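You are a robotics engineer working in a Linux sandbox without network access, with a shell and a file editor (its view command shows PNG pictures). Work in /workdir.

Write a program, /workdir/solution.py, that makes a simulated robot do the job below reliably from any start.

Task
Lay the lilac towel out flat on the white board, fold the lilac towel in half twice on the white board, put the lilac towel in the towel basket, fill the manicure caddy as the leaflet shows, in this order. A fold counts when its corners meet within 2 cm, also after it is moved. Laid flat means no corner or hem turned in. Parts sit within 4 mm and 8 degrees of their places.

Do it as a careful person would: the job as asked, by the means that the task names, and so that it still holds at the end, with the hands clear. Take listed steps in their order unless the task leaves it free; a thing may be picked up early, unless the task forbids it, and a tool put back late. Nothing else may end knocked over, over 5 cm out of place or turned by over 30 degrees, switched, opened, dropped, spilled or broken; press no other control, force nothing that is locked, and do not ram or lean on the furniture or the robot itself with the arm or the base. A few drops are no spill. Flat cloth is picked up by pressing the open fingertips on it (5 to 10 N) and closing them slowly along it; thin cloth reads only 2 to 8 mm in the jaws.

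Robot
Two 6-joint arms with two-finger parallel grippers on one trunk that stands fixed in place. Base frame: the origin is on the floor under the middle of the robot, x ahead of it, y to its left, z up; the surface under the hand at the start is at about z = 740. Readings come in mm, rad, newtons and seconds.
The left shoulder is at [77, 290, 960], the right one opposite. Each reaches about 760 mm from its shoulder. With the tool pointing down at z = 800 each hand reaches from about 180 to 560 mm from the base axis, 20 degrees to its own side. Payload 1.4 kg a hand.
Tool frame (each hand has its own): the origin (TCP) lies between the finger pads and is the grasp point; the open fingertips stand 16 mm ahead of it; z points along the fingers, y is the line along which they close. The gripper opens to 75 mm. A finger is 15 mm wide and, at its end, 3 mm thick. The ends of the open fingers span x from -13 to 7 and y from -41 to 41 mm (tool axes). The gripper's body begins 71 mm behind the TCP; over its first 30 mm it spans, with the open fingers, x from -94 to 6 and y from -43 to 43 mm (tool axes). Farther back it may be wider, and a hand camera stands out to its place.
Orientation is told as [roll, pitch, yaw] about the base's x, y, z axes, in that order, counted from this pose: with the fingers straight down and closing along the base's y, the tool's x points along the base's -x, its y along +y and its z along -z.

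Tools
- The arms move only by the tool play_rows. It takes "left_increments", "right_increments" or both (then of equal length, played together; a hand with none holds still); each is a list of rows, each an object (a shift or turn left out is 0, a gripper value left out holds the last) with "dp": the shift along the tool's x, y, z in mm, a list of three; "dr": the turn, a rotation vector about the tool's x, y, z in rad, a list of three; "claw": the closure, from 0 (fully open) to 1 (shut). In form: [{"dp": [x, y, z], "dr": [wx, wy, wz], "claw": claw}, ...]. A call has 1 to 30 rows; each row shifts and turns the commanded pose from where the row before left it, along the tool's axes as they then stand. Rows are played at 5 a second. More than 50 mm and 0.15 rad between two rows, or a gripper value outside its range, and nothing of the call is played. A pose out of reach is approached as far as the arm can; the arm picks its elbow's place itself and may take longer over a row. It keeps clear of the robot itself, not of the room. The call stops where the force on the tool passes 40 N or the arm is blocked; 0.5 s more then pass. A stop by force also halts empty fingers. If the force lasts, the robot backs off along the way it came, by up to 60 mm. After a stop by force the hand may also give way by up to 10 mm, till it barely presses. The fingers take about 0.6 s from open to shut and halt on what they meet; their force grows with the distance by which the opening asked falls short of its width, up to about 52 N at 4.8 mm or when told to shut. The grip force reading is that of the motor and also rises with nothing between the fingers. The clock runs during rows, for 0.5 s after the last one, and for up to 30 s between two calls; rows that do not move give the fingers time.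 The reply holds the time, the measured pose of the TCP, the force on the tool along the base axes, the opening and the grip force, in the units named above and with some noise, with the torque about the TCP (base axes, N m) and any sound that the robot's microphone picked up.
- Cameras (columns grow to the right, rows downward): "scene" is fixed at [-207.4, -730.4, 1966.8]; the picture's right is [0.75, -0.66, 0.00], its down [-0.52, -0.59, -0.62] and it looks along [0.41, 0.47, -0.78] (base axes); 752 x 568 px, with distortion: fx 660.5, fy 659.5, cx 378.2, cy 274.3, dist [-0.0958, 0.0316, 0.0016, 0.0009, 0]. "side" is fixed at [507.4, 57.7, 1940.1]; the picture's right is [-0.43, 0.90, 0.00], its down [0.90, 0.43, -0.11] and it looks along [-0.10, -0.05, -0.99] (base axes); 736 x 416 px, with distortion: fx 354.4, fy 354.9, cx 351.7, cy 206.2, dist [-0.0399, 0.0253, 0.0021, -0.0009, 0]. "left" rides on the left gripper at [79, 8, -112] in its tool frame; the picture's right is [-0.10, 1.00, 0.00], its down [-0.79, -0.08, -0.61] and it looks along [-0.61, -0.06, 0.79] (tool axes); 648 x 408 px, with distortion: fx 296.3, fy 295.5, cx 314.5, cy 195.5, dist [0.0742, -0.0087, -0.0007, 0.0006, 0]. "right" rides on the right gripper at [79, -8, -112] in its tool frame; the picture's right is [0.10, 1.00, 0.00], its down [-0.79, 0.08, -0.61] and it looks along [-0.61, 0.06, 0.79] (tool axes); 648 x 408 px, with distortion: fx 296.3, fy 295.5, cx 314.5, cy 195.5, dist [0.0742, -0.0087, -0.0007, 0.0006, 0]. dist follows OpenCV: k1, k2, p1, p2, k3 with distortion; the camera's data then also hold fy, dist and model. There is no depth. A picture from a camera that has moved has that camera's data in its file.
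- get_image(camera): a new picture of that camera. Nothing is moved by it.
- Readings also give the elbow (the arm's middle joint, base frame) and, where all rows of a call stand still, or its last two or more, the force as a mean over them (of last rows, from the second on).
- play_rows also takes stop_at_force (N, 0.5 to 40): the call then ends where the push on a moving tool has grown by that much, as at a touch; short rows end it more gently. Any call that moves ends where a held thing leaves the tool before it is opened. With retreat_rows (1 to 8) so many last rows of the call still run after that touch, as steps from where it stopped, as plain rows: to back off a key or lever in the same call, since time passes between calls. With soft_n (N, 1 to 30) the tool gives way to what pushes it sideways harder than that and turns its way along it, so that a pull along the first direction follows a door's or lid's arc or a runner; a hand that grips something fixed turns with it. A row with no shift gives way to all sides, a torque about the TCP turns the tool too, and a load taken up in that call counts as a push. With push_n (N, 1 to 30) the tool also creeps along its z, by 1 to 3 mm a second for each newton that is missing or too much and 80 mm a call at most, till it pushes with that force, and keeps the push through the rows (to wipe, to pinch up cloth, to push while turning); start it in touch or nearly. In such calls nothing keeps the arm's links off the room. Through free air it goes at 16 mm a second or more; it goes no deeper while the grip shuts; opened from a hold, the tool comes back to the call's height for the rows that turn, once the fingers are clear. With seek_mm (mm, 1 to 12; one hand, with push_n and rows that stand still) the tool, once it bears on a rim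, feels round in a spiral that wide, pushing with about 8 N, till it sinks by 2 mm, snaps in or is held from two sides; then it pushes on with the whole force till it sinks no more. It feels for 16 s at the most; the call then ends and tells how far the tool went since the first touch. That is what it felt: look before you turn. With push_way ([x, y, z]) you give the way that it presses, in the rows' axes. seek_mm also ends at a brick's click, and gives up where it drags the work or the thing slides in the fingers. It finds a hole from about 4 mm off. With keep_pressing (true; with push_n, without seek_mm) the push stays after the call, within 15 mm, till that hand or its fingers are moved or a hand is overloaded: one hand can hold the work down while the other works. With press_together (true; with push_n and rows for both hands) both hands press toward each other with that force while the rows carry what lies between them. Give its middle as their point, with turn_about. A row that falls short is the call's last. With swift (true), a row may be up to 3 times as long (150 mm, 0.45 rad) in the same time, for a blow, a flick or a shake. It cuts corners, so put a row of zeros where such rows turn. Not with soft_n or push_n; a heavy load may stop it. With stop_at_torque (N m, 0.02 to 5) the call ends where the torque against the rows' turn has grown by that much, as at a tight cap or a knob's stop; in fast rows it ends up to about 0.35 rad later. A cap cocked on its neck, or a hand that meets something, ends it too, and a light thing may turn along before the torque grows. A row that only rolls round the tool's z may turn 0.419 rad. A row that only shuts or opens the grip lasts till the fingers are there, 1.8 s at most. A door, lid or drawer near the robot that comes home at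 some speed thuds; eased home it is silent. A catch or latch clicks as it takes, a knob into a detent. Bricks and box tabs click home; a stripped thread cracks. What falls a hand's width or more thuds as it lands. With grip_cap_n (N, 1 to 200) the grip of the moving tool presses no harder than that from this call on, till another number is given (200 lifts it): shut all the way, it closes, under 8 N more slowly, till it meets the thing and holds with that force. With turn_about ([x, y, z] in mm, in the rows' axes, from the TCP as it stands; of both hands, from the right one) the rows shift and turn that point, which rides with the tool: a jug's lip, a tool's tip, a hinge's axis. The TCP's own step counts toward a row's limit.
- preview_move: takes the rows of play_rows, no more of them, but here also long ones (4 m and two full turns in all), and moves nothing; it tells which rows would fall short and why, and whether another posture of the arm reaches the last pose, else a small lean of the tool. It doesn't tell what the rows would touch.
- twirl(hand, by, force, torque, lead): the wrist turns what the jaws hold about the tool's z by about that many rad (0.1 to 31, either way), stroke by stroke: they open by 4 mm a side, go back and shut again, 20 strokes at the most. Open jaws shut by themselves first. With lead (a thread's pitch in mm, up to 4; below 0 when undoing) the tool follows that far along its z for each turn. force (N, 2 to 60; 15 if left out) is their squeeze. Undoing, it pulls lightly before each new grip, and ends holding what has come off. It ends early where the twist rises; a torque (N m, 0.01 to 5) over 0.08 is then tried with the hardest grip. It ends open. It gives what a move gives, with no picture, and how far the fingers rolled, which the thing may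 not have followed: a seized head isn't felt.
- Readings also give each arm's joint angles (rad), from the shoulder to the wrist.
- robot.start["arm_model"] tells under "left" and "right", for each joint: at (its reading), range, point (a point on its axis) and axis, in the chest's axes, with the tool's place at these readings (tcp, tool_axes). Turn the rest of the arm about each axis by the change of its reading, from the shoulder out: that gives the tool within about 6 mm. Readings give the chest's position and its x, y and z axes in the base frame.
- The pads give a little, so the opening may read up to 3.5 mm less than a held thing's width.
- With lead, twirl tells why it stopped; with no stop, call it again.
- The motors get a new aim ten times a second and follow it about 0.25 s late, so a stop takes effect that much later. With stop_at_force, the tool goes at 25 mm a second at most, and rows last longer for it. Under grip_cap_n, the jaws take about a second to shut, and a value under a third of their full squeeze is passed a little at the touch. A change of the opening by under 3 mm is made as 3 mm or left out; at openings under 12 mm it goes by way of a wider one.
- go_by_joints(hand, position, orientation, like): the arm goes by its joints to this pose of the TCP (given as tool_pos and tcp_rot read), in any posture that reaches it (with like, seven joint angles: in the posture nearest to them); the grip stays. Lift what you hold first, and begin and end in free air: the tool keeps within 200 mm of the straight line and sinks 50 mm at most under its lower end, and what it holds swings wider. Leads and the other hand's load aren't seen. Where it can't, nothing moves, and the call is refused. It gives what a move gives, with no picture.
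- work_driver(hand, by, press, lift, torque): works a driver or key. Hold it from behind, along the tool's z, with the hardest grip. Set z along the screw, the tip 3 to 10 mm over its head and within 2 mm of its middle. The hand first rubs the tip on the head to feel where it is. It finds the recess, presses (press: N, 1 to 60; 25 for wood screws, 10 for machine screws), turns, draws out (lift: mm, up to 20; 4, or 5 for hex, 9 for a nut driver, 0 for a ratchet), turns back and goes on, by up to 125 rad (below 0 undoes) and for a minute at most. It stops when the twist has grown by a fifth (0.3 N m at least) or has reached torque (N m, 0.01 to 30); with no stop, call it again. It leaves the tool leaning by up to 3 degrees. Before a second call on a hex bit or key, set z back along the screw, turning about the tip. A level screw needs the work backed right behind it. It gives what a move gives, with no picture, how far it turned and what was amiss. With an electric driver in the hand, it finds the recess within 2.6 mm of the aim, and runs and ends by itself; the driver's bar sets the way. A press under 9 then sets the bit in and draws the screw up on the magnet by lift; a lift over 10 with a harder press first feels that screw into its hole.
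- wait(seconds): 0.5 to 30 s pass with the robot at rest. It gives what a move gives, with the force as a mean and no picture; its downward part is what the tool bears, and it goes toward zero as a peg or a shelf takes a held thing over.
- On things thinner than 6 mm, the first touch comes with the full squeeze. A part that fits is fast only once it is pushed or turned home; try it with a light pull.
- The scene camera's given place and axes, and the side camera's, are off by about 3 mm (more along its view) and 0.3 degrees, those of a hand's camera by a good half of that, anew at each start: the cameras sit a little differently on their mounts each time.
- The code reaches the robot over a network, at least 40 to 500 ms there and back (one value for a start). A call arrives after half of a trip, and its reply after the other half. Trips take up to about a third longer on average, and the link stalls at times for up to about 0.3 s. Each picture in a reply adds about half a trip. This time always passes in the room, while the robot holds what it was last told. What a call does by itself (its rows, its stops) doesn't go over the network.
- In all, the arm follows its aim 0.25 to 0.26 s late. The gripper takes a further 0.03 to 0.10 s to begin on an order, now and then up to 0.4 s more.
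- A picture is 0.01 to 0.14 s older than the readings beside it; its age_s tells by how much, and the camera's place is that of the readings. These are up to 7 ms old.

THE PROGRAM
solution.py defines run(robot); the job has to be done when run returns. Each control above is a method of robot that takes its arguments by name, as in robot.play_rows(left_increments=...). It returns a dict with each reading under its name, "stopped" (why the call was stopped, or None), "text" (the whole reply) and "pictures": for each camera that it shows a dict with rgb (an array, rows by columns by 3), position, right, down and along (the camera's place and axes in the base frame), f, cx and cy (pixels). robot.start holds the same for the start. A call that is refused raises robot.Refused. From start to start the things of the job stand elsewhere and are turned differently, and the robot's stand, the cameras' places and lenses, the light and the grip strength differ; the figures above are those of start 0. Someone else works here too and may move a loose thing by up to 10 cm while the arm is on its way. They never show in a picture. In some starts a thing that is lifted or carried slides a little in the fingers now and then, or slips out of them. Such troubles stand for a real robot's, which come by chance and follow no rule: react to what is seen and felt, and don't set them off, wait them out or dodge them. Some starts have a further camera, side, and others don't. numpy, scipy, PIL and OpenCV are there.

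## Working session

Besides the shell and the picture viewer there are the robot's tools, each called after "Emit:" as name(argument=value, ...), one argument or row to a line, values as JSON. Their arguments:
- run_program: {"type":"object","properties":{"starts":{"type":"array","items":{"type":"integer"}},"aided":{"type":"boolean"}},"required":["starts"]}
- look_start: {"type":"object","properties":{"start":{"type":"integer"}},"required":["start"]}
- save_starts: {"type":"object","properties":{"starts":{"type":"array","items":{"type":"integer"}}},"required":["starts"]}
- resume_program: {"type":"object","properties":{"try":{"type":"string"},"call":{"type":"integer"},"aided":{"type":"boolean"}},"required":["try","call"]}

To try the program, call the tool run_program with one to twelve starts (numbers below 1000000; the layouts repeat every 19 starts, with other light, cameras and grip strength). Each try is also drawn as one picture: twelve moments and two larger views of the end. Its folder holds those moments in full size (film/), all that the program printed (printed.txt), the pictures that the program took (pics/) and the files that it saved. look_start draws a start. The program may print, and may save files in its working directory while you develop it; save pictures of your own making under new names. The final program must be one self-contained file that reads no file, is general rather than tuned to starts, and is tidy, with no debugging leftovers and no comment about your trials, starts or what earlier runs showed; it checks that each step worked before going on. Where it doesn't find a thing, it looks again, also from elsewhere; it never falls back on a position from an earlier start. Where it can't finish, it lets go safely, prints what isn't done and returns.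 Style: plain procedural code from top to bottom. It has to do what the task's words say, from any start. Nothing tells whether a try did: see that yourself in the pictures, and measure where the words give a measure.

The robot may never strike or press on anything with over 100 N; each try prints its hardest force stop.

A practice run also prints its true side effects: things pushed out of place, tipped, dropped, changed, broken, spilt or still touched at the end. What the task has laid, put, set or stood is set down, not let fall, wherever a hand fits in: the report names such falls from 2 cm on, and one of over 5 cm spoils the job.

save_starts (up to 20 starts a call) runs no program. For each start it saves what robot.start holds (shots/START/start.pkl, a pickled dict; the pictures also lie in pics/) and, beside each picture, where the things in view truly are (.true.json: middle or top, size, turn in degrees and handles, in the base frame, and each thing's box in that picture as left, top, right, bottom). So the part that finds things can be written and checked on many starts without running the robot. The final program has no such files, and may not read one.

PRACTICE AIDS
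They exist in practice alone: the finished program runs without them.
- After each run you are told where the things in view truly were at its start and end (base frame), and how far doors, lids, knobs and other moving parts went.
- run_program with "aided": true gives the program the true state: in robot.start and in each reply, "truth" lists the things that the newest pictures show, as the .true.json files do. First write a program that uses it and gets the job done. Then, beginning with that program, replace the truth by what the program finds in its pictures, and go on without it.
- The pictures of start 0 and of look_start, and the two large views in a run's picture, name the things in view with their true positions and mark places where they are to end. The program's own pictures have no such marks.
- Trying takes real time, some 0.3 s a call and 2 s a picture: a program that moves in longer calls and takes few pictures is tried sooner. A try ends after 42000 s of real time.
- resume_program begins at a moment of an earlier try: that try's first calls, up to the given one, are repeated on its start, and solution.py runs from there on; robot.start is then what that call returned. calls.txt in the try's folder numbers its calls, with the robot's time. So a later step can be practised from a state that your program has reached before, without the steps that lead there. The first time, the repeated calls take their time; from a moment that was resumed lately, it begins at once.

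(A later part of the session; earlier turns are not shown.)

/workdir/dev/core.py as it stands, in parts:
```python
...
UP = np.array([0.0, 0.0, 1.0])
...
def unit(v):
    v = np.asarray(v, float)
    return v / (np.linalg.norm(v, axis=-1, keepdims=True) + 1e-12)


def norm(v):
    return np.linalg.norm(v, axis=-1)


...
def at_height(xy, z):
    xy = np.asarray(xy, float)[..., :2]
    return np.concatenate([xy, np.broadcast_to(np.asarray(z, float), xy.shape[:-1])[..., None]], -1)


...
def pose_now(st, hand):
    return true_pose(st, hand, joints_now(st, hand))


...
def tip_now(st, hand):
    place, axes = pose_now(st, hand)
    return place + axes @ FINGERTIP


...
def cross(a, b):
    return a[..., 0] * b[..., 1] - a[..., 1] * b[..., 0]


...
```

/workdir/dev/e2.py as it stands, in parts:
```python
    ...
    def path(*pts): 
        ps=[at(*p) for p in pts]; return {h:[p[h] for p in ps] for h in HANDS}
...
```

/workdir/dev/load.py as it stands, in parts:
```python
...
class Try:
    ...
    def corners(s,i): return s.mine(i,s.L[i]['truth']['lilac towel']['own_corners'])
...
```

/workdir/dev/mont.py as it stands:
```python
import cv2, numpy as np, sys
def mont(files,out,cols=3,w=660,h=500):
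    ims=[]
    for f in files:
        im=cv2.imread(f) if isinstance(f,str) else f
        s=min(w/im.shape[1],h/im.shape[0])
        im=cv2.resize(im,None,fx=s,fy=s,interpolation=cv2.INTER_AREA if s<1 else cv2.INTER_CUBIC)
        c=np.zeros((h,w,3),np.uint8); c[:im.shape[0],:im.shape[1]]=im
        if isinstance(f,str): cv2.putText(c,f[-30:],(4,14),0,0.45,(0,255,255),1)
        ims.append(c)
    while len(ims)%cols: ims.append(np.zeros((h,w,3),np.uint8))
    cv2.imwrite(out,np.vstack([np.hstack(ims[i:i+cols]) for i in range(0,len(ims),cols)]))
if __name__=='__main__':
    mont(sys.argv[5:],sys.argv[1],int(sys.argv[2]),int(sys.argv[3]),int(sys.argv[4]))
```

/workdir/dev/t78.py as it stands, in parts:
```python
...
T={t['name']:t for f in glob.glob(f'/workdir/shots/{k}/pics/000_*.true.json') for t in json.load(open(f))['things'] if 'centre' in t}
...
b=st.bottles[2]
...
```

```bash
cd /workdir; for k in 169 171 172 174 175 177 180 181 183 184 185 187; do echo == $k; grep -E "DEPTH|STACK|FORCED|stopped" runs/028_start$k/res.txt | sed 's/ *t=\([0-9]*\)+[0-9]*/ \1/' | cut -c1-150; done
```

```text
== 169
cloth stopped Late()
== 171
STACK 19 [[5, 5], [-8, -2], [-2, 16]] [3, 8, 15, 20]
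DEPTH 44.0
STACK 18 [[4, 6], [-8, -7], [0, 5]] [3, 8, 8, 20] box [[-55, -64], [119, -52], [101, 86], [-72, 50]]
FORCED REDO
cloth stopped Late()
== 172
STACK 13 [[2, 8], [-10, 1], [-4, 12]] [3, 8, 15, 24]
DEPTH 52.0
STACK 18 [[5, 5], [0, -8], [11, 7]] [3, 3, 9, 30] box [[87, -90], [99, 56], [-56, 66], [-84, -46]]
FORCED REDO
cloth stopped Late()
== 174
STACK 17 [[-1, 1], [-5, -2], [4, 13]] [3, 11, 15, 25]
DEPTH 44.0
STACK 13 [[5, -5], [6, 0], [13, 1]] [3, 9, 15, 25] box [[-46, -72], [120, -51], [99, 86], [-73, 57]]
== 175
STACK 26 [[0, 3], [-23, -5], [-3, 13]] [3, 13, 14, 19]
DEPTH 44.0
STACK 26 [[0, 1], [-26, -6], [-4, 5]] [3, 9, 17, 19] box [[-115, -55], [65, -63], [61, 66], [-112, 78]]
FORCED REDO
cloth stopped Late()
bottles stopped Late()
== 177
STACK 16 [[1, 2], [-10, -5], [-4, 11]] [3, 9, 16, 23]
DEPTH 52.0
STACK 23 [[2, -17], [-11, -18], [1, 2]] [3, 22, 28, 42] box [[-67, -73], [103, -59], [86, 80], [-94, 52]]
FORCED REDO
cloth stopped Late()
== 180
STACK 17 [[-2, 1], [-15, -9], [-11, 5]] [3, 9, 15, 22]
DEPTH 52.0
STACK 28 [[22, 13], [1, -6], [3, 7]] [3, 22, 22, 41] box [[-80, -80], [76, -60], [52, 85], [-99, 57]]
FORCED REDO
cloth stopped Late()
== 181
STACK 18 [[-1, 0], [-12, -6], [-4, 11]] [3, 9, 24, 22]
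DEPTH 52.0
STACK 21 [[6, 9], [-2, 1], [13, 16]] [3, 8, 12, 21] box [[-68, -62], [113, -51], [90, 86], [-86, 39]]
FORCED REDO
   !! call 159 draw_out left stopped in row 17 (left hand): the held thing left the tool; the commanded pose is now the measured one []
cloth stopped Late()
== 183
STACK 18 [[4, 3], [-2, -3], [1, 15]] [3, 10, 18, 20]
DEPTH 44.0
STACK 16 [[3, 3], [-1, -7], [7, 8]] [3, 8, 13, 20] box [[-68, -65], [120, -53], [89, 83], [-74, 57]]
FORCED REDO
STACK 19 [[6, 7], [-6, -1], [-2, 17]] [3, 10, 15, 23]
DEPTH 52.0
STACK 31 [[18, 7], [13, 4], [20, 24]] [5, 24, 28, 31] box [[100, -72], [101, 67], [-79, 68], [-75, -60]]
== 184
STACK 16 [[3, 0], [-5, -3], [-1, 13]] [3, 9, 15, 21]
DEPTH 52.0
STACK 14 [[5, -3], [10, -10], [12, -2]] [3, 8, 12, 25] box [[56, -68], [72, 61], [-105, 76], [-115, -62]]
FORCED REDO
STACK 11 [[0, 0], [0, -2], [0, 10]] [3, 9, 15, 22]
DEPTH 44.0
STACK 15 [[5, 1], [13, -7], [11, 4]] [3, 9, 13, 20] box [[-102, -79], [71, -60], [66, 71], [-115, 58]]
== 185
STACK 16 [[-3, -1], [-16, -6], [-11, 8]] [3, 9, 23, 23]
DEPTH 52.0
STACK 20 [[3, 8], [-4, 4], [3, 20]] [3, 9, 15, 24] box [[-92, -61], [90, -74], [87, 65], [-94, 46]]
FORCED REDO
STACK 17 [[5, -1], [-6, -4], [-8, 11]] [4, 11, 14, 23]
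cloth stopped Late()
bottles stopped Late()
== 187
STACK 10 [[-1, 5], [-4, 3], [-3, 10]] [3, 9, 19, 24]
DEPTH 44.0
STACK 26 [[2, -3], [24, 4], [25, 7]] [3, 8, 26, 33] box [[93, -83], [107, 55], [-55, 67], [-73, -62]]
bottles stopped Late()
```

```bash
cd /workdir; cat dev/t71.py; cat dev/load.py; cat src/60_pinch.py; grep -n "plan_pinch(st, \"right\"" /tmp/src_026/64_fold.py; diff /tmp/src_026/64_fold.py src/64_fold.py
```

```text
from load import *
run=sys.argv[1]
for k in sys.argv[2:]:
    T=Try(f'/workdir/runs/{run}_start{k}'); L=T.L; st=T.st
    e=[i for i,l in enumerate(L) if l['tag']=='put_away' and L[i-1]['tag']=='pinch'][0]
    c=T.corners(e-9); o=np.argsort(c[:,2]); print('==',k); R0=None
    for i in range(e-3,e+7):
        if L[i]['call']!='play_rows': continue
        st.belief=L[i]['belief'].copy(); st.seen_at=dict(L[i]['seen_at']); st.reply=L[i]['r']; tip=tip_now(st,'right'); R=pose_now(st,'right')[1]
        inw=unit(at_height(R[:,1],0)); F=np.array([inw,np.cross(inw,UP),UP]); q=joints_now(st,'right')
        print(i+1,L[i]['tag'][:5],tip.round().astype(int).tolist(),'lean %.2f side %.2f w%.0f'%(R[:,2]@inw,R[:,2]@F[1],st.reply['right_grip_width']),'room %.2f'%joint_room(q),'F',np.round(st.reply['right_force']).astype(int).tolist(),*[np.round(F@(p-tip)).astype(int).tolist() for p in T.corners(i)[o]])
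# rebuild views from a try's log
import sys,pickle,glob,json,os; sys.path.insert(0,'/workdir/dev')
from core import *
from mont import mont
np.set_printoptions(precision=1,suppress=True,linewidth=200)
class Try:
    def __init__(s,d):
        s.d=d; s.L=pickle.load(open(d+'/log.pkl','rb')); k=int(d.rstrip('/').split('_start')[-1]); s.k=k
        pics={c:s.picture('%s/pics/000_%s.png'%(d,c)) for c in ('left','right','scene','side') if os.path.exists('%s/pics/000_%s.png'%(d,c))}
        if os.path.exists(d+'/start.pkl'): start=pickle.load(open(d+'/start.pkl','rb'))
        else: start=pickle.load(open(f'/workdir/shots/{k}/start.pkl','rb'))
        s.start=start; s.st=start_state(SimpleNamespace(start=start))
        files=sorted(glob.glob(d+'/pics/*.png'),key=lambda f:int(os.path.basename(f).split('_')[0])); files=[f for f in files if not os.path.basename(f).startswith('000')]
        s.shots=[i for i,l in enumerate(s.L) if l['call']=='get_image']
        s.file=dict(zip(s.shots,files))
    def picture(s,f):
        p=json.load(open(f[:-4]+'.json')); p['rgb']=cv2.imread(f)[:,:,::-1].copy(); return p
    def view(s,i):
        """view of log entry i, with the calibration as it was after that picture"""
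        l=s.L[i]; st=s.st; nxt=s.L[min(i+1,len(s.L)-1)]
        st.reply=[e['r'] for e in s.L[:i] if 't' in e['r']][-1] if any('t' in e['r'] for e in s.L[:i]) else s.start
        st.belief=nxt['belief'].copy(); st.seen_at=dict(nxt['seen_at']); st.doubt=l['doubt'].astype(float); st.aim=dict(l['aim'])
        c=l['kw']['camera']; p=dict(l['r']['pictures'][c]); p['rgb']=cv2.imread(s.file[i])[:,:,::-1].copy()
        v=make_view(st,c,p)
        if i==len(s.L)-1 and c in HANDS: v=register(st,v,'board',board_edges,(28,12,5,3),40) or v
        return v
    def mine(s,i,p):
        b=s.L[i]['truth']['white board']; p=np.asarray(p,float)
        return placed(pose_of(s.st,'board'),at_height(local_to(np.array([*b['centre'][:2],np.radians(b['yaw']+90)]),p),p[...,2]))
    def corners(s,i): return s.mine(i,s.L[i]['truth']['lilac towel']['own_corners'])
def ortho(v,B,z=748,step=1.0,half=(240,280)):
    g=level_grid(B[:2]-half,B[:2]+half,step,z); px=project(v,g)
    im=sample(v.rgb,px)[...,::-1]*(0.5+0.5*in_sight(v,px))[...,None]
    return np.ascontiguousarray(im[::-1,::-1]).astype(np.uint8), (lambda p: np.stack([g[-1,-1,1]-np.asarray(p)[...,1],g[-1,-1,0]-np.asarray(p)[...,0]],-1)/step)
# ---------------------------------------------------------------- holding the towel

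HEM_INSET, HEM_DEPTH, CORNER_DEPTH = 20.0, 39.0, 45.0


def square_to(way, toward):
    """The unit vector at right angles to way that points more to the side of toward."""
    across = unit([-way[1], way[0]])
    return across if across @ toward >= 0 else -across


def plan_pinch(st, hand, edge, inward, depth, corner=None, thick=2.6, margin=7.0, facing=(0, 0), rock=1.0):
    """How to pinch the towel at its edge, or None: the outer finger beyond the edge, the inner one depth within it.

    The hand leans so that both fingers bear; while they shut, the lean grows up to rock times, to keep the outer one down.
    """
    width = depth + margin
    side, pitch = [grid.ravel() for grid in np.meshgrid([-1, 1], np.arange(-4, 18) * 0.05)]
    yaw = bearing(inward) + side * np.pi / 2
    cost, pose = least_costly(st, hand, at_height(edge + inward * (depth - margin) / 2, BOARD_Z), tool_axes(yaw, pitch),
                              np.abs(pitch - 0.15) + 0.3 * (heading(yaw) @ facing < 0), in_the_way(st, hand), width, 0.07)
    if pose is None:
        return None
    return SimpleNamespace(edge=edge, inward=inward, depth=depth, margin=margin, width=width, thick=thick, corner=corner, cost=cost,
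                           rock=rock, axes=rot_of(np.cross(at_height(inward, 0), UP) * thick / width) @ pose[1])


def pinch_pose(grip, up, shut=0.0):
    """The pose at the pinch's beginning (shut 0) or end (1); the inner finger stays while the outer one sweeps in."""
    along, rock = (grip.depth - grip.margin) / 2 + shut * (grip.width / 2 - 3), 1 / max(1 - shut, 1 / grip.rock)
    axes = rot_of(np.cross(at_height(grip.inward, 0), UP) * (rock - 1) * grip.thick / grip.width) @ grip.axes
    return tip_pose(at_height(grip.edge + along * grip.inward, BOARD_Z + grip.thick * (1 - rock * (1 - shut) / 2) + up), axes)


def aim_pinch(st, hand, grip):
    """Correct a pinch by a picture from above it; False if the towel is not there any more."""
    towel = towel_map(st, look_at_board(st, hand), BOARD_Z + max(grip.thick, 3.0))
    if grip.corner is not None and read_map(towel, ndimage.binary_erosion(towel.seen, iterations=12), grip.corner) > 0.9:
        corner = corner_near(towel, grip.corner, 25)
        if corner is None:
            return False
        grip.edge, grip.corner = grip.edge + corner - grip.corner, corner
    along = np.arange(-22.0, 50.0)
    strip = grip.edge + along[:, None, None] * grip.inward + np.arange(-7, 8, 2)[:, None] * square_to(grip.inward, grip.inward)
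    if read_map(towel, towel.seen, strip[:50]).min() < 0.9:
        return True
    cloth = read_map(towel, towel.mask, strip).max(1) > 0.5
    if not cloth.any():
        return False
    if not cloth[0]:
        grip.edge = grip.edge + along[cloth.argmax()] * grip.inward
    return True


def holds(st, hand):
    return 0.8 < st.reply[hand + "_grip_width"] < 26


def side_by_side(st, spots, things):
    """Poses for these (fingertips, axes) by hand; two hands lean outward as far as keeps them clear of each other."""
    if len(spots) == 1:
        return {hand: leaning(st, hand, *spot, things) for hand, spot in spots.items()}
    hinge = unit(np.cross(UP, spots["left"][0] - spots["right"][0]))
    for lean in np.arange(0, 0.7, 0.15):
        poses = {hand: leaning(st, hand, tip, rot_of(SIDE[hand] * lean * hinge) @ axes, things) for hand, (tip, axes) in spots.items()}
        if arms_apart(st, poses) > 15:
            break
    return poses


def carry(st, ways, speed):
    """Take the hands through their lists of (fingertips, axes); False if the towel has left one of them."""
    poses = [side_by_side(st, dict(zip(ways, spots)), round_the_board(st)) for spots in zip(*ways.values())]
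    arrived = go(st, {hand: [pose[hand] for pose in poses] for hand in ways}, speed)
    st.grips = {hand: grip for hand, grip in st.grips.items() if holds(st, hand)}
    return arrived and all(hand in st.grips for hand in ways)


def pinch(st, grips, force=7.0, high=14.0):
    """Pinch the towel and raise it a little; False unless each of these hands has got it."""
    things = in_the_way(st, next(iter(grips)))
    park(st, [hand for hand in HANDS if hand not in grips and hand not in st.grips])
    above = side_by_side(st, {hand: (at_height(grip.edge + grip.inward * grip.depth / 2, BOARD_Z + high + 60), grip.axes)
                              for hand, grip in grips.items()}, things)
    if not swing_to(st, above, things, {hand: grip.width for hand, grip in grips.items()}):
        return False
    for hand, grip in grips.items():
        if not aim_pinch(st, hand, grip) and norm(grip.edge - st.missed) > 15:
            st.missed = grip.edge
            return False
    if not go(st, {hand: [pinch_pose(grip, high)] for hand, grip in grips.items()}, 18):
        return False
    settle(st, {hand: pinch_pose(grip, high) for hand, grip in grips.items()}, 2.5, 1)
    pushes = {hand: [pressing(hand, joints_to_read(st, hand, *pinch_pose(grip, 1, shut)), at_height(1.5 * shut ** 0.3 * grip.inward, -force))
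                     for shut in np.linspace(0, 1, 9)] for hand, grip in grips.items()}
    if not (go(st, {hand: [pinch_pose(grip, 3)] for hand, grip in grips.items()}, 8)
            and shift_aims(st, {hand: push[0] for hand, push in pushes.items()})):
        return False
    play(st, {hand: push[1:] for hand, push in pushes.items()}, {hand: np.linspace(grip.width, 0, 9)[1:] for hand, grip in grips.items()})
    for hand, grip in grips.items():
        grip.tip = tip_now(st, hand)
    st.grips.update(grips)
    return carry(st, {hand: [(grip.tip + 30 * UP, grip.axes)] for hand, grip in grips.items()}, 12)


def unpinch(st, hand, inward, axes, force=8.0):
    """Undo a pinch where the hand is: the inner finger holds the towel down while the outer one strokes its end flat."""
    grip = SimpleNamespace(**{**vars(st.grips.pop(hand)), "inward": inward, "axes": axes, "rock": 1.0})
    grip.edge = tip_now(st, hand)[:2] - (grip.depth - 3) * inward
    pushes = [pressing(hand, joints_to_read(st, hand, *pinch_pose(grip, 1, shut)), -force * UP) for shut in np.linspace(1, 0, 9)]
    shift_aims(st, {hand: pushes[0]})
    play(st, {hand: pushes[1:]}, {hand: np.linspace(st.reply[hand + "_grip_width"], grip.width, 9)[1:]})
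    go(st, {hand: [tip_pose(tip_now(st, hand) + at_height(-out * inward, up), axes) for out, up in ((0, 15), (12, 28), (18, 75))]}, 14)


def let_go(st, hands, width=40.0, way=(0, 0), steps=((0, 30), (0, 80))):
    """Open the fingers and leave in steps of (along this way, up)."""
    set_jaws(st, {hand: width for hand in hands}, 3)
    st.grips = {hand: grip for hand, grip in st.grips.items() if hand not in hands}
    go(st, {hand: [leaning(st, hand, tip_now(st, hand) + at_height(along * np.asarray(way), up), pose_now(st, hand)[1], round_the_board(st), width)
                   for along, up in steps] for hand in hands}, 14)


def brush_out(st, way):
    """Let go of a hem and brush over it, so that it unrolls."""
    let_go(st, HANDS, 40.0, way, ((18, 3), (38, 7), (42, 70)))


def lay_back(st):
    """Lay the towel back to where it was pinched and let go of it."""
    if st.grips:
        carry(st, {hand: [((tip_now(st, hand) + grip.tip) / 2 + 30 * UP, grip.axes), (grip.tip + 10 * UP, grip.axes)]
                   for hand, grip in st.grips.items()}, 16)
    low = [hand for hand in HANDS if hand in st.grips or tip_now(st, hand)[2] < 800]
    if low:
        let_go(st, low)


149:    grip = plan_pinch(st, "right", corners[1, "right"] + 45 * unit(end), inward, 44.0, None, 15.0, 9.0, rock=2.0)
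7c7
< LAYING_IN = ((25, -8, 240), (85, -8, 175), (42, -9, 126), (-20, -12, 64), (-49, -13, 40), (-49, -13, 18))
---
> LAYING_IN = ((88, 0, 250), (90, 0, 167), (46, -8, 126), (-16, -19, 64), (-45, -24, 40), (-45, -24, 18))
89c89
<     offset = (0.5 * (grip.tip[:2] - corner) @ back + 26) * back - 57 * hem
---
>     offset = (0.5 * (grip.tip[:2] - corner) @ back + 29) * back - 57 * hem
136c136
<         cost, found = least_costly(st, "right", placed(pose, [-88, -13, BOARD_Z + 10]), axes, np.abs(pitch), [], grip.width, 0.12)
---
>         cost, found = least_costly(st, "right", placed(pose, [-85, -24, BOARD_Z + 10]), axes, np.abs(pitch), [], grip.width, 0.12)
```

```bash
cd /workdir; python3 dev/t71.py 028 171 172 174 177 180 181 183 184 185 187 2>&1 | cut -c1-200 | head -150
```

```text
== 171
162 pinch [487, -190, 752] lean 0.26 side 0.14 w53 room 0.78 F [-1, 0, 17] [-12, 48, -4] [-8, 53, 1] [-14, 39, 8] [4, 45, 13]
163 pinch [488, -182, 752] lean 0.47 side 0.15 w8 room 0.82 F [-2, -4, 16] [-22, 42, -1] [-19, 48, 4] [-10, 36, 7] [-6, 44, 26]
164 pinch [489, -181, 781] lean 0.29 side 0.14 w8 room 0.71 F [-1, 1, 0] [-21, 41, 0] [-17, 45, 2] [-9, 35, 7] [-2, 43, 22]
165 put_a [479, -77, 983] lean 0.32 side 0.27 w8 room 0.23 F [4, 0, 2] [-29, 35, 6] [-19, 44, 6] [-10, 35, 10] [-4, 42, 26]
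166 put_a [534, -453, 994] lean 0.32 side 0.17 w8 room 0.20 F [-2, 2, -2] [-23, 37, -2] [-13, 45, -2] [-8, 31, 5] [0, 47, 19]
167 put_a [402, -471, 764] lean 0.28 side 0.16 w8 room 0.80 F [-2, 0, 1] [-17, 37, -5] [-12, 44, -1] [-8, 28, 6] [-1, 44, 20]
168 put_a [400, -470, 758] lean 0.27 side 0.16 w8 room 0.80 F [0, 1, 9] [-17, 38, -5] [-11, 44, 1] [-8, 28, 7] [-3, 45, 21]
169 put_a [395, -470, 755] lean 0.31 side 0.15 w52 room 0.73 F [3, 2, 8] [7, 44, -7] [13, 48, -2] [-2, 41, -2] [11, 45, 10]
170 put_a [379, -467, 830] lean 0.28 side 0.15 w53 room 0.80 F [0, 0, -1] [18, 50, -82] [26, 52, -77] [10, 43, -77] [23, 48, -65]
171 in_ba [390, -367, 1169] lean 0.64 side -0.26 w0 room 0.24 F [0, -1, 1] [49, 143, -421] [56, 144, -416] [39, 138, -416] [53, 140, -404]
== 172
146 pinch [470, -130, 751] lean 0.23 side 0.14 w60 room 0.91 F [-2, 1, 15] [-19, 51, -3] [-11, 53, 2] [-18, 41, 9] [-6, 46, 21]
147 pinch [467, -118, 751] lean 0.43 side 0.12 w11 room 1.03 F [-1, -4, 15] [-17, 39, -3] [-8, 45, 2] [-14, 37, 11] [-17, 38, 43]
148 pinch [466, -116, 778] lean 0.26 side 0.14 w10 room 0.86 F [0, 0, -1] [-16, 37, -3] [-5, 43, 2] [-11, 35, 9] [-11, 35, 42]
149 put_a [464, -13, 977] lean 0.30 side 0.25 w10 room 0.28 F [-3, -2, -1] [-18, 35, 0] [-6, 43, 5] [-12, 33, 11] [-14, 29, 44]
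150 put_a [460, -385, 990] lean 0.22 side 0.16 w9 room 0.30 F [-1, 0, -1] [-20, 28, -2] [-4, 40, -3] [-8, 32, 8] [-8, 35, 43]
151 put_a [330, -408, 762] lean 0.24 side 0.15 w9 room 0.41 F [-1, 0, 4] [-18, 26, -6] [-2, 39, -4] [-7, 30, 8] [-7, 34, 43]
152 put_a [327, -406, 758] lean 0.23 side 0.15 w9 room 0.40 F [1, 0, 7] [-17, 27, -7] [-2, 38, -4] [-6, 31, 8] [-6, 35, 43]
153 put_a [314, -406, 754] lean 0.27 side 0.14 w60 room 0.30 F [4, 0, 6] [-14, 25, -4] [-9, 32, -6] [-22, 23, 6] [-9, 36, 27]
154 put_a [296, -405, 828] lean 0.24 side 0.15 w60 room 0.39 F [0, 0, -1] [4, 30, -80] [8, 36, -80] [-4, 28, -74] [8, 42, -53]
155 in_ba [299, -283, 1172] lean 0.67 side -0.27 w0 room 0.20 F [0, 0, -2] [50, 143, -424] [56, 148, -424] [42, 144, -418] [58, 154, -397]
== 174
178 pinch [479, -193, 750] lean 0.26 side 0.13 w53 room 0.89 F [2, 2, 15] [-12, 45, -2] [-10, 44, 8] [-13, 39, 12] [2, 47, 23]
179 pinch [475, -185, 750] lean 0.49 side 0.11 w8 room 0.94 F [0, -5, 14] [-13, 43, 3] [-13, 42, 9] [-14, 37, 21] [-11, 46, 30]
180 pinch [473, -184, 778] lean 0.29 side 0.14 w8 room 0.85 F [0, 0, -1] [-13, 40, 1] [-10, 41, 8] [-10, 35, 19] [-5, 45, 27]
181 put_a [470, -78, 983] lean 0.30 side 0.18 w8 room 0.17 F [-5, -2, -3] [-14, 40, 4] [-11, 41, 10] [-11, 34, 20] [-7, 43, 29]
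182 put_a [571, -450, 992] lean 0.39 side 0.19 w8 room 0.36 F [0, 0, 0] [-17, 32, 1] [-12, 38, 8] [-11, 35, 18] [-6, 45, 26]
183 put_a [441, -469, 766] lean 0.28 side 0.15 w8 room 0.83 F [-2, 1, 2] [-15, 31, -9] [-11, 36, 6] [-8, 34, 18] [-1, 45, 26]
184 put_a [434, -468, 758] lean 0.26 side 0.15 w8 room 0.82 F [-1, 0, 7] [-12, 32, -10] [-8, 36, 9] [-6, 34, 18] [-1, 44, 26]
185 put_a [423, -467, 752] lean 0.27 side 0.15 w53 room 0.83 F [4, 0, 7] [12, 33, -4] [7, 39, 4] [11, 41, 9] [14, 48, 20]
186 put_a [405, -466, 828] lean 0.27 side 0.15 w54 room 0.85 F [0, 0, -2] [27, 37, -80] [24, 42, -74] [29, 43, -68] [31, 49, -58]
187 in_ba [404, -353, 1184] lean 0.66 side -0.34 w0 room 0.36 F [2, -1, 0] [82, 129, -436] [81, 135, -430] [86, 134, -424] [90, 140, -414]
== 177
107 pinch [469, -140, 752] lean 0.22 side 0.14 w61 room 0.88 F [3, 1, 16] [-14, 48, -4] [-12, 49, 2] [-19, 38, 10] [-2, 44, 16]
108 pinch [465, -125, 752] lean 0.44 side 0.12 w15 room 0.98 F [0, -5, 16] [-12, 47, -4] [-16, 47, 5] [-14, 37, 13] [-12, 37, 38]
109 pinch [463, -122, 780] lean 0.25 side 0.14 w13 room 0.82 F [1, -1, -1] [-10, 45, -6] [-13, 46, 3] [-10, 35, 13] [-4, 34, 36]
110 put_a [459, -20, 983] lean 0.30 side 0.27 w13 room 0.26 F [-5, -3, -2] [-11, 46, -2] [-15, 46, 8] [-12, 33, 16] [-7, 30, 40]
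111 put_a [430, -401, 991] lean 0.23 side 0.05 w13 room 0.29 F [0, 0, 0] [-7, 36, -15] [-9, 39, -4] [-5, 28, 11] [-1, 37, 34]
112 put_a [301, -430, 765] lean 0.26 side 0.07 w13 room 0.42 F [0, 1, 4] [-7, 36, -10] [-9, 39, 2] [-4, 27, 13] [-1, 35, 36]
113 put_a [300, -435, 760] lean 0.24 side 0.07 w13 room 0.44 F [-1, 0, 11] [-6, 36, -10] [-7, 40, 2] [-3, 27, 13] [1, 36, 36]
114 put_a [284, -433, 754] lean 0.27 side 0.05 w61 room 0.36 F [3, 1, 9] [5, 38, -6] [-10, 43, 13] [-12, 30, 19] [10, 36, 35]
115 put_a [266, -434, 829] lean 0.24 side 0.05 w61 room 0.46 F [0, 0, -2] [23, 37, -81] [7, 42, -62] [3, 29, -56] [25, 38, -42]
116 in_ba [285, -319, 1138] lean 0.65 side -0.25 w0 room 0.12 F [0, 0, -1] [28, 149, -390] [13, 156, -371] [7, 144, -365] [30, 150, -351]
== 180
107 pinch [465, -121, 749] lean 0.22 side 0.13 w61 room 0.89 F [-2, 1, 14] [-12, 55, -1] [-11, 53, 5] [-22, 41, 11] [-6, 44, 18]
108 pinch [463, -108, 750] lean 0.42 side 0.12 w10 room 0.99 F [1, -4, 15] [-31, 42, -2] [-11, 47, 14] [-12, 37, 15] [-18, 42, 38]
109 pinch [462, -103, 777] lean 0.26 side 0.14 w8 room 0.85 F [1, 0, -2] [-34, 33, -4] [-7, 44, 9] [-9, 35, 12] [-11, 40, 37]
110 put_a [451, -2, 974] lean 0.31 side 0.29 w8 room 0.39 F [-2, -1, -2] [-37, 20, -5] [-9, 42, 14] [-11, 33, 15] [-14, 36, 40]
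111 put_a [229, -351, 996] lean -0.13 side 0.02 w8 room 0.07 F [0, 0, 0] [-36, 21, -2] [-2, 48, 7] [-2, 37, 10] [6, 46, 31]
112 put_a [368, -323, 768] lean 0.22 side 0.14 w8 room 0.38 F [0, 1, 6] [-36, 16, -10] [-10, 44, 13] [-9, 34, 13] [-10, 39, 38]
113 put_a [371, -322, 763] lean 0.22 side 0.15 w8 room 0.37 F [1, 0, 9] [-35, 16, -8] [-11, 46, 13] [-9, 34, 14] [-9, 38, 39]
114 put_a [375, -320, 752] lean 0.30 side 0.16 w60 room 0.37 F [-6, 0, 9] [-16, 35, -4] [5, 61, 16] [-18, 42, 18] [-3, 41, 35]
115 put_a [390, -318, 826] lean 0.25 side 0.15 w61 room 0.34 F [1, 0, -1] [3, 40, -78] [18, 60, -59] [-3, 42, -59] [11, 43, -40]
116 in_ba [335, -393, 1157] lean -0.53 side -0.19 w0 room 0.13 F [0, 1, -1] [-57, 112, -409] [-41, 132, -390] [-63, 114, -390] [-49, 115, -371]
== 181
109 pinch [460, -180, 754] lean 0.22 side 0.15 w61 room 0.95 F [1, 2, 17] [-11, 51, -6] [-11, 50, 0] [1, 46, 14] [-17, 39, 16]
110 pinch [464, -164, 755] lean 0.43 side 0.16 w11 room 1.03 F [1, -4, 14] [-23, 38, -7] [-18, 46, 6] [-13, 43, 37] [-11, 37, 17]
111 pinch [463, -160, 784] lean 0.26 side 0.14 w10 room 0.86 F [0, 1, -1] [-20, 41, -12] [-14, 45, 3] [-6, 42, 35] [-7, 37, 14]
112 put_a [468, -56, 987] lean 0.29 side 0.22 w10 room 0.20 F [-3, -2, -2] [-20, 45, -11] [-16, 45, 7] [-8, 41, 37] [-9, 38, 17]
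113 put_a [439, -432, 990] lean 0.23 side 0.15 w9 room 0.31 F [-3, 1, -2] [-25, 24, -13] [-13, 31, -1] [0, 40, 33] [-1, 27, 15]
114 put_a [308, -459, 764] lean 0.24 side 0.16 w9 room 0.46 F [-1, 0, 5] [-28, 20, -15] [-16, 27, 3] [-1, 38, 34] [-4, 26, 15]
115 put_a [306, -460, 760] lean 0.23 side 0.16 w9 room 0.46 F [-2, 0, 9] [-27, 21, -12] [-15, 27, 4] [0, 38, 35] [-2, 26, 16]
116 put_a [299, -460, 757] lean 0.29 side 0.14 w61 room 0.40 F [4, 1, 9] [-15, 37, -9] [-6, 41, -4] [3, 44, 10] [-16, 35, 0]
117 put_a [283, -460, 832] lean 0.25 side 0.15 w61 room 0.51 F [1, 0, -1] [-1, 37, -84] [9, 41, -79] [18, 45, -66] [-1, 35, -75]
118 in_ba [299, -342, 1166] lean 0.65 side -0.28 w0 room 0.15 F [0, 0, -2] [41, 151, -418] [52, 151, -413] [61, 151, -400] [40, 149, -409]
== 183
108 pinch [475, -162, 750] lean 0.26 side 0.14 w52 room 0.80 F [0, 1, 15] [-14, 45, -2] [-12, 48, 6] [-17, 41, 15] [1, 45, 16]
109 pinch [476, -150, 750] lean 0.50 side 0.14 w9 room 0.89 F [2, -5, 15] [-21, 38, 4] [-18, 43, 8] [-17, 35, 13] [-9, 47, 22]
110 pinch [476, -148, 779] lean 0.29 side 0.14 w8 room 0.73 F [-3, -1, -1] [-19, 36, 5] [-14, 42, 7] [-13, 34, 14] [-5, 46, 19]
111 put_a [469, -44, 979] lean 0.33 side 0.26 w8 room 0.22 F [-1, -1, -1] [-22, 32, 6] [-15, 41, 10] [-13, 32, 15] [-5, 45, 22]
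112 put_a [540, -447, 992] lean 0.35 side 0.18 w8 room 0.25 F [-1, 1, -1] [-19, 33, 0] [-16, 41, 6] [-12, 29, 13] [-4, 49, 19]
113 put_a [410, -467, 765] lean 0.28 side 0.16 w8 room 0.83 F [0, 0, 2] [-16, 36, -2] [-16, 41, 9] [-11, 30, 15] [-8, 48, 18]
114 put_a [406, -464, 756] lean 0.26 side 0.15 w8 room 0.83 F [0, 0, 6] [-17, 37, 2] [-16, 41, 8] [-10, 31, 15] [-10, 49, 17]
115 put_a [392, -463, 749] lean 0.28 side 0.14 w53 room 0.75 F [5, 0, 6] [0, 42, -1] [2, 44, 5] [-7, 42, 10] [8, 48, 16]
116 put_a [376, -459, 824] lean 0.28 side 0.14 w53 room 0.77 F [0, 1, -1] [15, 50, -76] [18, 53, -71] [8, 49, -66] [23, 56, -59]
117 in_ba [367, -335, 1173] lean 0.65 side -0.14 w0 room 0.15 F [0, -1, 0] [50, 168, -425] [53, 171, -420] [43, 168, -415] [59, 174, -408]
== 184
108 pinch [468, -127, 751] lean 0.22 side 0.15 w60 room 0.88 F [-1, 1, 15] [-17, 47, -3] [-17, 50, 3] [-19, 42, 10] [-4, 44, 15]
109 pinch [472, -116, 751] lean 0.41 side 0.16 w9 room 1.02 F [0, -6, 17] [-24, 33, 6] [-21, 37, 11] [-13, 40, 16] [-17, 28, 40]
110 pinch [469, -116, 776] lean 0.25 side 0.14 w8 room 0.80 F [1, 0, -2] [-24, 32, 1] [-16, 39, 6] [-10, 38, 13] [-9, 27, 37]
111 put_a [471, -13, 976] lean 0.32 side 0.30 w8 room 0.32 F [-5, -4, -2] [-24, 33, 5] [-18, 39, 10] [-12, 37, 18] [-13, 22, 40]
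112 put_a [237, -386, 993] lean -0.12 side -0.01 w8 room 0.06 F [2, 0, 0] [-28, 30, 2] [-15, 39, 5] [-3, 45, 9] [6, 33, 32]
113 put_a [374, -365, 764] lean 0.23 side 0.14 w8 room 0.32 F [1, 0, 3] [-27, 28, -10] [-19, 37, 7] [-9, 41, 13] [-7, 26, 38]
114 put_a [376, -366, 757] lean 0.23 side 0.15 w8 room 0.31 F [-1, 0, 9] [-26, 32, -7] [-21, 34, 11] [-9, 42, 14] [-7, 27, 39]
115 put_a [381, -365, 754] lean 0.30 side 0.16 w60 room 0.32 F [-6, 0, 11] [-5, 31, -6] [-8, 34, 0] [-16, 38, 7] [-9, 41, 18]
116 put_a [397, -367, 826] lean 0.25 side 0.15 w61 room 0.24 F [0, -1, -2] [10, 34, -78] [7, 39, -73] [-1, 43, -69] [7, 46, -56]
117 in_ba [356, -430, 1186] lean -0.55 side -0.27 w0 room 0.09 F [2, 0, 1] [-42, 92, -438] [-46, 97, -433] [-54, 100, -429] [-47, 104, -416]
== 185
107 pinch [450, -170, 750] lean 0.22 side 0.14 w61 room 1.02 F [1, 2, 15] [-15, 55, -2] [-15, 52, 4] [-6, 44, 18] [-18, 39, 19]
108 pinch [448, -156, 751] lean 0.43 side 0.12 w13 room 1.05 F [2, -6, 18] [-18, 50, -3] [-19, 49, 13] [-16, 37, 45] [-17, 39, 18]
109 pinch [444, -154, 779] lean 0.26 side 0.13 w12 room 0.96 F [0, 0, -1] [-15, 49, -7] [-15, 47, 8] [-9, 35, 43] [-13, 37, 16]
110 put_a [450, -46, 984] lean 0.27 side 0.18 w12 room 0.20 F [0, 0, -1] [-17, 49, -5] [-17, 47, 10] [-10, 35, 44] [-14, 37, 18]
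111 put_a [529, -433, 992] lean 0.27 side 0.17 w12 room 0.22 F [-4, 2, -2] [-23, 43, -10] [-19, 43, 6] [-10, 36, 42] [-12, 32, 16]
112 put_a [400, -458, 766] lean 0.25 side 0.16 w12 room 0.78 F [-1, 0, 4] [-25, 39, -7] [-19, 40, 8] [-9, 34, 43] [-12, 30, 17]
113 put_a [395, -456, 760] lean 0.22 side 0.15 w12 room 0.78 F [-2, 2, 9] [-24, 38, -4] [-17, 40, 10] [-6, 34, 45] [-9, 30, 19]
114 put_a [382, -456, 753] lean 0.26 side 0.15 w61 room 0.69 F [4, 1, 10] [-30, 38, -5] [-22, 41, 1] [-10, 42, 18] [-24, 33, 8]
115 put_a [363, -455, 827] lean 0.24 side 0.14 w61 room 0.74 F [0, 0, -2] [-12, 41, -79] [-4, 45, -73] [8, 45, -58] [-8, 37, -67]
116 in_ba [336, -304, 1147] lean 0.70 side -0.09 w0 room 0.37 F [0, -1, -2] [37, 189, -399] [46, 192, -393] [58, 191, -378] [41, 185, -387]
== 187
201 pinch [466, -172, 749] lean 0.26 side 0.14 w53 room 0.89 F [-1, 2, 17] [-19, 47, -1] [-13, 48, 5] [-15, 44, 17] [-8, 44, 22]
202 pinch [465, -164, 749] lean 0.49 side 0.13 w9 room 0.97 F [1, -5, 15] [-26, 32, 1] [-26, 32, 7] [-17, 37, 25] [-18, 30, 37]
203 pinch [462, -162, 777] lean 0.29 side 0.14 w8 room 0.84 F [1, 1, -2] [-26, 30, 1] [-23, 32, 8] [-11, 35, 25] [-10, 29, 37]
204 put_a [456, -57, 978] lean 0.31 side 0.22 w8 room 0.25 F [-3, 0, -2] [-25, 31, 1] [-24, 28, 11] [-12, 33, 27] [-11, 26, 38]
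205 put_a [565, -453, 990] lean 0.39 side 0.20 w8 room 0.34 F [-3, 1, -3] [-26, 29, -5] [-27, 24, 11] [-15, 33, 27] [-16, 29, 38]
206 put_a [441, -471, 769] lean 0.30 side 0.16 w8 room 0.89 F [0, -1, 3] [-26, 26, -9] [-24, 24, 13] [-11, 33, 27] [-12, 30, 38]
207 put_a [436, -469, 757] lean 0.27 side 0.15 w8 room 0.89 F [-2, 1, 7] [-27, 25, 0] [-24, 26, 14] [-10, 35, 27] [-10, 32, 38]
208 put_a [422, -469, 751] lean 0.28 side 0.14 w53 room 0.86 F [2, 0, 7] [-17, 13, -1] [-7, 13, 10] [2, 31, 32] [0, 27, 41]
209 put_a [404, -465, 826] lean 0.28 side 0.14 w53 room 0.88 F [1, 0, -1] [1, 18, -78] [-2, 19, -73] [2, 42, -55] [5, 44, -48]
210 in_ba [430, -341, 1185] lean 0.63 side -0.17 w0 room 0.17 F [0, 1, -2] [4, 145, -437] [1, 146, -432] [9, 168, -414] [12, 169, -407]
```

```bash
cd /workdir; cat > dev/t80.py <<'E'
from load import *
import glob
rows=[]
for d in sorted(glob.glob('/workdir/runs/02[2-9]_start*'))+sorted(glob.glob('/workdir/runs/03*_start*')):
    if not os.path.exists(d+'/log.pkl'): continue
    try: T=Try(d)
    except Exception as e: print(d,'ERR',e); continue
    L=T.L; st=T.st
    for e in [i for i,l in enumerate(L) if l['tag']=='put_away' and L[i-1]['tag']=='pinch']:
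        try:
            end=[i for i in range(e,len(L)) if L[i]['tag']!='put_away'][0]-1
        except IndexError: continue
        if end-e<5: continue
        c=T.corners(e-4); o=np.argsort(c[:,2])
        def rel(i):
            st.belief=L[i]['belief'].copy(); st.seen_at=dict(L[i]['seen_at']); st.reply=L[i]['r']; tip=tip_now(st,'right'); R=pose_now(st,'right')[1]
            inw=unit(at_height(R[:,1],0)); F=np.array([inw,np.cross(inw,UP),UP]); return (T.corners(i)[o]-tip)@F.T, st.reply['right_grip_width']
        a,w=rel(e-3); b,w2=rel(e-1); f,_=rel(end); g,_=rel(end-2)
        sp=lambda c: norm(c[:,None,:2]-c[None,:,:2]).max()
        print(d[-12:],'w%2.0f'%w,'pre %2.0f'%sp(c),'held %2.0f down %2.0f post %2.0f'%(sp(b),sp(g),sp(f)),'| x',*['%3.0f'%v for v in a[:,0]],'y',*['%2.0f'%v for v in a[:,1]],'| held x',*['%3.0f'%v for v in b[:,0]],'z',*['%2.0f'%v for v in b[:,2]],'w%2.0f'%w2,'| end z',*['%2.0f'%v for v in T.corners(end)[o][:,2]-745])
E
python3 dev/t80.py 2>&1 | cut -c1-170
```

```text
025_start145 w50 pre 17 held 18 down 19 post 18 | x -14  -8   0 -13 y 32 36 41 43 | held x -17 -14  -6 -11 z -3 -1 19 16 w 8 | end z  3  8 20 17
025_start147 w50 pre 17 held  9 down 19 post 15 | x  -9 -12 -16   1 y 44 45 43 42 | held x -15 -14 -11  -6 z  2 14 27 29 w 8 | end z  3  9 19 22
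025_start148 w50 pre 21 held 20 down 13 post 19 | x  -9  -5 -12   2 y 44 48 43 28 | held x -15 -13 -13  -6 z -6  4 26 23 w 8 | end z  3  9 17 24
025_start149 w51 pre 18 held  9 down 15 post 16 | x  -7  -7 -13   3 y 42 43 42 40 | held x -15 -11 -10  -6 z -8  6 20 25 w 8 | end z  3  9 17 22
025_start150 w50 pre 12 held 17 down 25 post 15 | x  -2  -4 -11   1 y 44 46 48 41 | held x -22 -16 -11  -6 z -3  8 23 26 w 7 | end z  3  8 16 21
025_start151 w51 pre 14 held 13 down 25 post 13 | x  -6  -7 -12   1 y 45 44 43 42 | held x -16  -9 -10  -4 z -6  3 18 17 w 7 | end z  3  8 15 21
025_start151 w50 pre 16 held 12 down 18 post 16 | x -13 -10 -19  -3 y 43 48 46 41 | held x -15 -13 -21  -9 z  1  6  5 28 w 8 | end z  3  9  6 24
025_start152 w51 pre 14 held 22 down 26 post 17 | x -10  -6   2 -11 y 48 51 45 39 | held x -27 -21  -6 -10 z -6 -1 28 30 w 8 | end z  3  8 20 17
025_start153 w51 pre 13 held  6 down 12 post 13 | x -13 -10 -12   0 y 37 42 41 40 | held x -15 -13 -11 -11 z  1  7 15 28 w 8 | end z  3  8 13 25
025_start154 w50 pre 12 held 14 down 14 post 15 | x -14 -15 -15  -3 y 41 40 42 41 | held x -19 -18 -13  -6 z -2  6 22 21 w 8 | end z  3  9 18 23
025_start154 w51 pre 18 held 17 down 14 post 14 | x -16 -11 -20  -3 y 36 45 40 40 | held x -18  -9 -14  -3 z  6  6  9 21 w 8 | end z  3  7  8 22
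025_start155 w50 pre 16 held 14 down 25 post 17 | x -11 -10 -16   0 y 42 44 45 43 | held x -17 -14 -11  -4 z -5  3 20 21 w 8 | end z  3  8 17 20
025_start156 w50 pre 13 held 18 down 16 post 35 | x  -7 -11 -17  -4 y 51 51 43 44 | held x -23 -13 -12  -5 z -10  5 18 21 w 7 | end z  3  3  6 13
028_start171 w53 pre 20 held 20 down 17 post 18 | x -12  -8 -14   4 y 48 53 39 45 | held x -21 -17  -9  -2 z  0  2  7 22 w 8 | end z  3  8  8 20
028_start172 w60 pre 14 held 13 down 19 post 18 | x -19 -11 -18  -6 y 51 53 41 46 | held x -16  -5 -11 -11 z -3  2  9 42 w10 | end z  3  3  9 30
028_start174 w53 pre 17 held 10 down 17 post 13 | x -12 -10 -13   2 y 45 44 39 47 | held x -13 -10 -10  -5 z  1  8 19 27 w 8 | end z  3  9 15 25
028_start175 w52 pre 27 held 27 down 27 post 27 | x -10  -8 -15   2 y 47 46 23 43 | held x -12 -10  -7  -5 z  5 12 19 18 w 8 | end z  3  9 17 19
028_start177 w61 pre 18 held 14 down 13 post 24 | x -14 -12 -19  -2 y 48 49 38 44 | held x -10 -13 -10  -4 z -6  3 13 36 w13 | end z  3 22 28 42
028_start180 w61 pre 18 held 29 down 38 post 29 | x -12 -11 -22  -6 y 55 53 41 44 | held x -34  -7  -9 -11 z -4  9 12 37 w 8 | end z  3 22 22 41
028_start181 w61 pre 20 held 14 down 32 post 21 | x -11 -11   1 -17 y 51 50 46 39 | held x -20 -14  -6  -7 z -12  3 35 14 w10 | end z  3  8 21 12
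028_start183 w52 pre 19 held 17 down 18 post 17 | x -14 -12 -17   1 y 45 48 41 45 | held x -19 -14 -13  -5 z  5  7 14 19 w 8 | end z  3  8 13 20
028_start183 w61 pre 19 held 16 down 27 post 31 | x -18  -9 -18   1 y 45 51 39 40 | held x -24  -9 -12  -8 z  3 23 17 32 w 8 | end z  5 24 28 31
028_start184 w60 pre 16 held 16 down 20 post 14 | x -17 -17 -19  -4 y 47 50 42 44 | held x -24 -16 -10  -9 z  1  6 13 37 w 8 | end z  3  8 12 25
028_start184 w53 pre 12 held 13 down 29 post 15 | x -13 -14 -16  -3 y 44 45 44 42 | held x -17  -8 -13  -6 z  1  5 23 23 w 7 | end z  3  9 13 20
028_start185 w61 pre 16 held 15 down 19 post 20 | x -15 -15  -6 -18 y 55 52 44 39 | held x -15 -15  -9 -13 z -7  8 43 16 w12 | end z  3  9 24 15
028_start187 w53 pre 11 held 16 down 20 post 26 | x -19 -13 -15  -8 y 47 48 44 44 | held x -26 -23 -11 -10 z  1  8 25 37 w 8 | end z  3  8 26 33
```

```bash
cd /workdir; ls runs/025_start145 | head -20; ls /tmp/src_* -d; ls dev/*.py | tr '\n' ' '; for k in 145 147 148 149 150 151 152 153 154 155 156; do grep -E "STACK" runs/025_start$k/res.txt | sed 's/ *t=\([0-9]*\)+[0-9]*/ \1/' | cut -c1-100; done
```

```text
calls.txt
film
film.png
log.pkl
pics
printed.txt
res.txt
solution.py
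start.pkl
/tmp/src_013
/tmp/src_014
/tmp/src_015
/tmp/src_016
/tmp/src_024
/tmp/src_025
/tmp/src_026
dev/blind.py dev/build.py dev/cam.py dev/core.py dev/drag.py dev/e1.py dev/e10.py dev/e11.py dev/e12.py dev/e13.py dev/e14.py dev/e15.py dev/e16.py dev/e2.py dev/e3.py dev/e4.py dev/e5.py dev/e6.py dev/e7.py dev/e8.py dev/e9.py dev/exp.py dev/fake.py dev/kin.py dev/load.py dev/mont.py dev/rig.py dev/sol_026.py dev/states.py dev/summ.py dev/t1.py dev/t10.py dev/t11.py dev/t12.py dev/t13.py dev/t14.py dev/t15.py dev/t16.py dev/t17.py dev/t18.py dev/t19.py dev/t2.py dev/t20.py dev/t21.py dev/t22.py dev/t23.py dev/t24.py dev/t25.py dev/t26.py dev/t27.py dev/t28.py dev/t29.py dev/t3.py dev/t30.py dev/t31.py dev/t32.py dev/t33.py dev/t34.py dev/t35.py dev/t36.py dev/t37.py dev/t38.py dev/t39.py dev/t4.py dev/t40.py dev/t41.py dev/t42.py dev/t43.py dev/t44.py dev/t45.py dev/t46.py dev/t47.py dev/t48.py dev/t49.py dev/t5.py dev/t50.py dev/t51.py dev/t52.py dev/t53.py dev/t54.py dev/t55.py dev/t56.py dev/t57.py dev/t58.py dev/t59.py dev/t6.py dev/t60.py dev/t61.py dev/t62.py dev/t63.py dev/t64.py dev/t65.py dev/t66.py dev/t67.py dev/t68.py dev/t69.py dev/t7.py dev/t70.py dev/t71.py dev/t72.py dev/t73.py dev/t74.py dev/t75.py dev/t76.py dev/t77.py dev/t78.py dev/t79.py dev/t8.py dev/t80.py dev/t81.py dev/t82.py dev/t83.py dev/t84.py dev/t85.py dev/t86.py dev/t87.py dev/t88.py dev/t9.py dev/trial.py STACK 16 [[3, 6], [9, 14], [10, 1]] [3, 9, 22, 22]
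STACK 18 [[6, 0], [18, -3], [15, -10]] [3, 8, 20, 17] box [[-53, -64], [118, -56], [112, 82], [-64, 
STACK 17 [[1, -4], [-1, -7], [-2, 10]] [3, 9, 20, 21]
STACK 15 [[0, -4], [4, -11], [4, 4]] [3, 9, 19, 22] box [[106, -73], [110, 64], [-65, 73], [-81, -55
STACK 21 [[3, 5], [-1, -3], [-15, 13]] [3, 10, 17, 27]
STACK 19 [[11, -2], [9, -16], [-2, 0]] [3, 9, 17, 24] box [[-63, -68], [124, -55], [103, 80], [-57, 
STACK 18 [[2, -1], [0, -8], [-1, 10]] [4, 10, 18, 22]
STACK 15 [[8, -2], [11, -11], [12, -1]] [3, 9, 17, 22] box [[121, -69], [113, 70], [-64, 66], [-62, 
STACK 12 [[2, -1], [3, -8], [-2, 3]] [3, 9, 16, 22]
STACK 15 [[4, -2], [15, -1], [8, 1]] [3, 8, 16, 21] box [[-98, -88], [81, -60], [58, 74], [-109, 48]
STACK 13 [[0, -2], [-1, -7], [-1, 6]] [3, 9, 15, 21]
STACK 13 [[3, -2], [10, -5], [13, -1]] [3, 8, 15, 21] box [[-51, -65], [127, -44], [106, 93], [-69, 
STACK 16 [[6, 2], [4, -6], [0, 10]] [3, 9, 14, 23]
STACK 16 [[4, 6], [5, -10], [3, 5]] [3, 9, 6, 24] box [[118, -65], [111, 71], [-69, 65], [-68, -65]]
STACK 14 [[3, 4], [-8, -1], [-3, 12]] [3, 9, 24, 23]
STACK 17 [[8, 6], [0, -9], [10, 5]] [3, 8, 17, 20] box [[-68, -55], [114, -63], [107, 70], [-73, 68]
STACK 18 [[2, 0], [-4, -10], [-3, 8]] [5, 11, 15, 22]
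STACK 12 [[4, 2], [4, 0], [4, 12]] [3, 8, 14, 25]
STACK 13 [[5, 5], [9, 6], [11, 7]] [3, 8, 13, 25] box [[-52, -62], [116, -51], [107, 87], [-71, 76]]
STACK 18 [[4, 0], [0, -6], [3, 12]] [3, 9, 17, 20]
STACK 12 [[-1, 0], [1, 0], [-1, 12]] [3, 9, 19, 22]
STACK 14 [[-4, 1], [-2, -6], [3, 8]] [3, 9, 18, 23] box [[-70, -55], [114, -65], [112, 74], [-69, 70
STACK 18 [[9, 5], [5, -4], [4, 14]] [6, 9, 14, 24]
STACK 13 [[11, 3], [6, -6], [12, 7]] [3, 7, 8, 22] box [[-69, -54], [108, -51], [100, 87], [-73, 74]
STACK 16 [[3, 1], [4, -5], [3, 11]] [3, 9, 15, 22]
STACK 16 [[5, 0], [8, -9], [12, 8]] [3, 8, 17, 20] box [[119, -61], [119, 76], [-59, 73], [-64, -60]
STACK 13 [[0, -4], [-6, -10], [-6, 3]] [3, 9, 18, 22]
STACK 34 [[2, -14], [3, -35], [0, -33]] [3, 3, 6, 13] box [[-94, -96], [82, -56], [59, 71], [-124, 3
```

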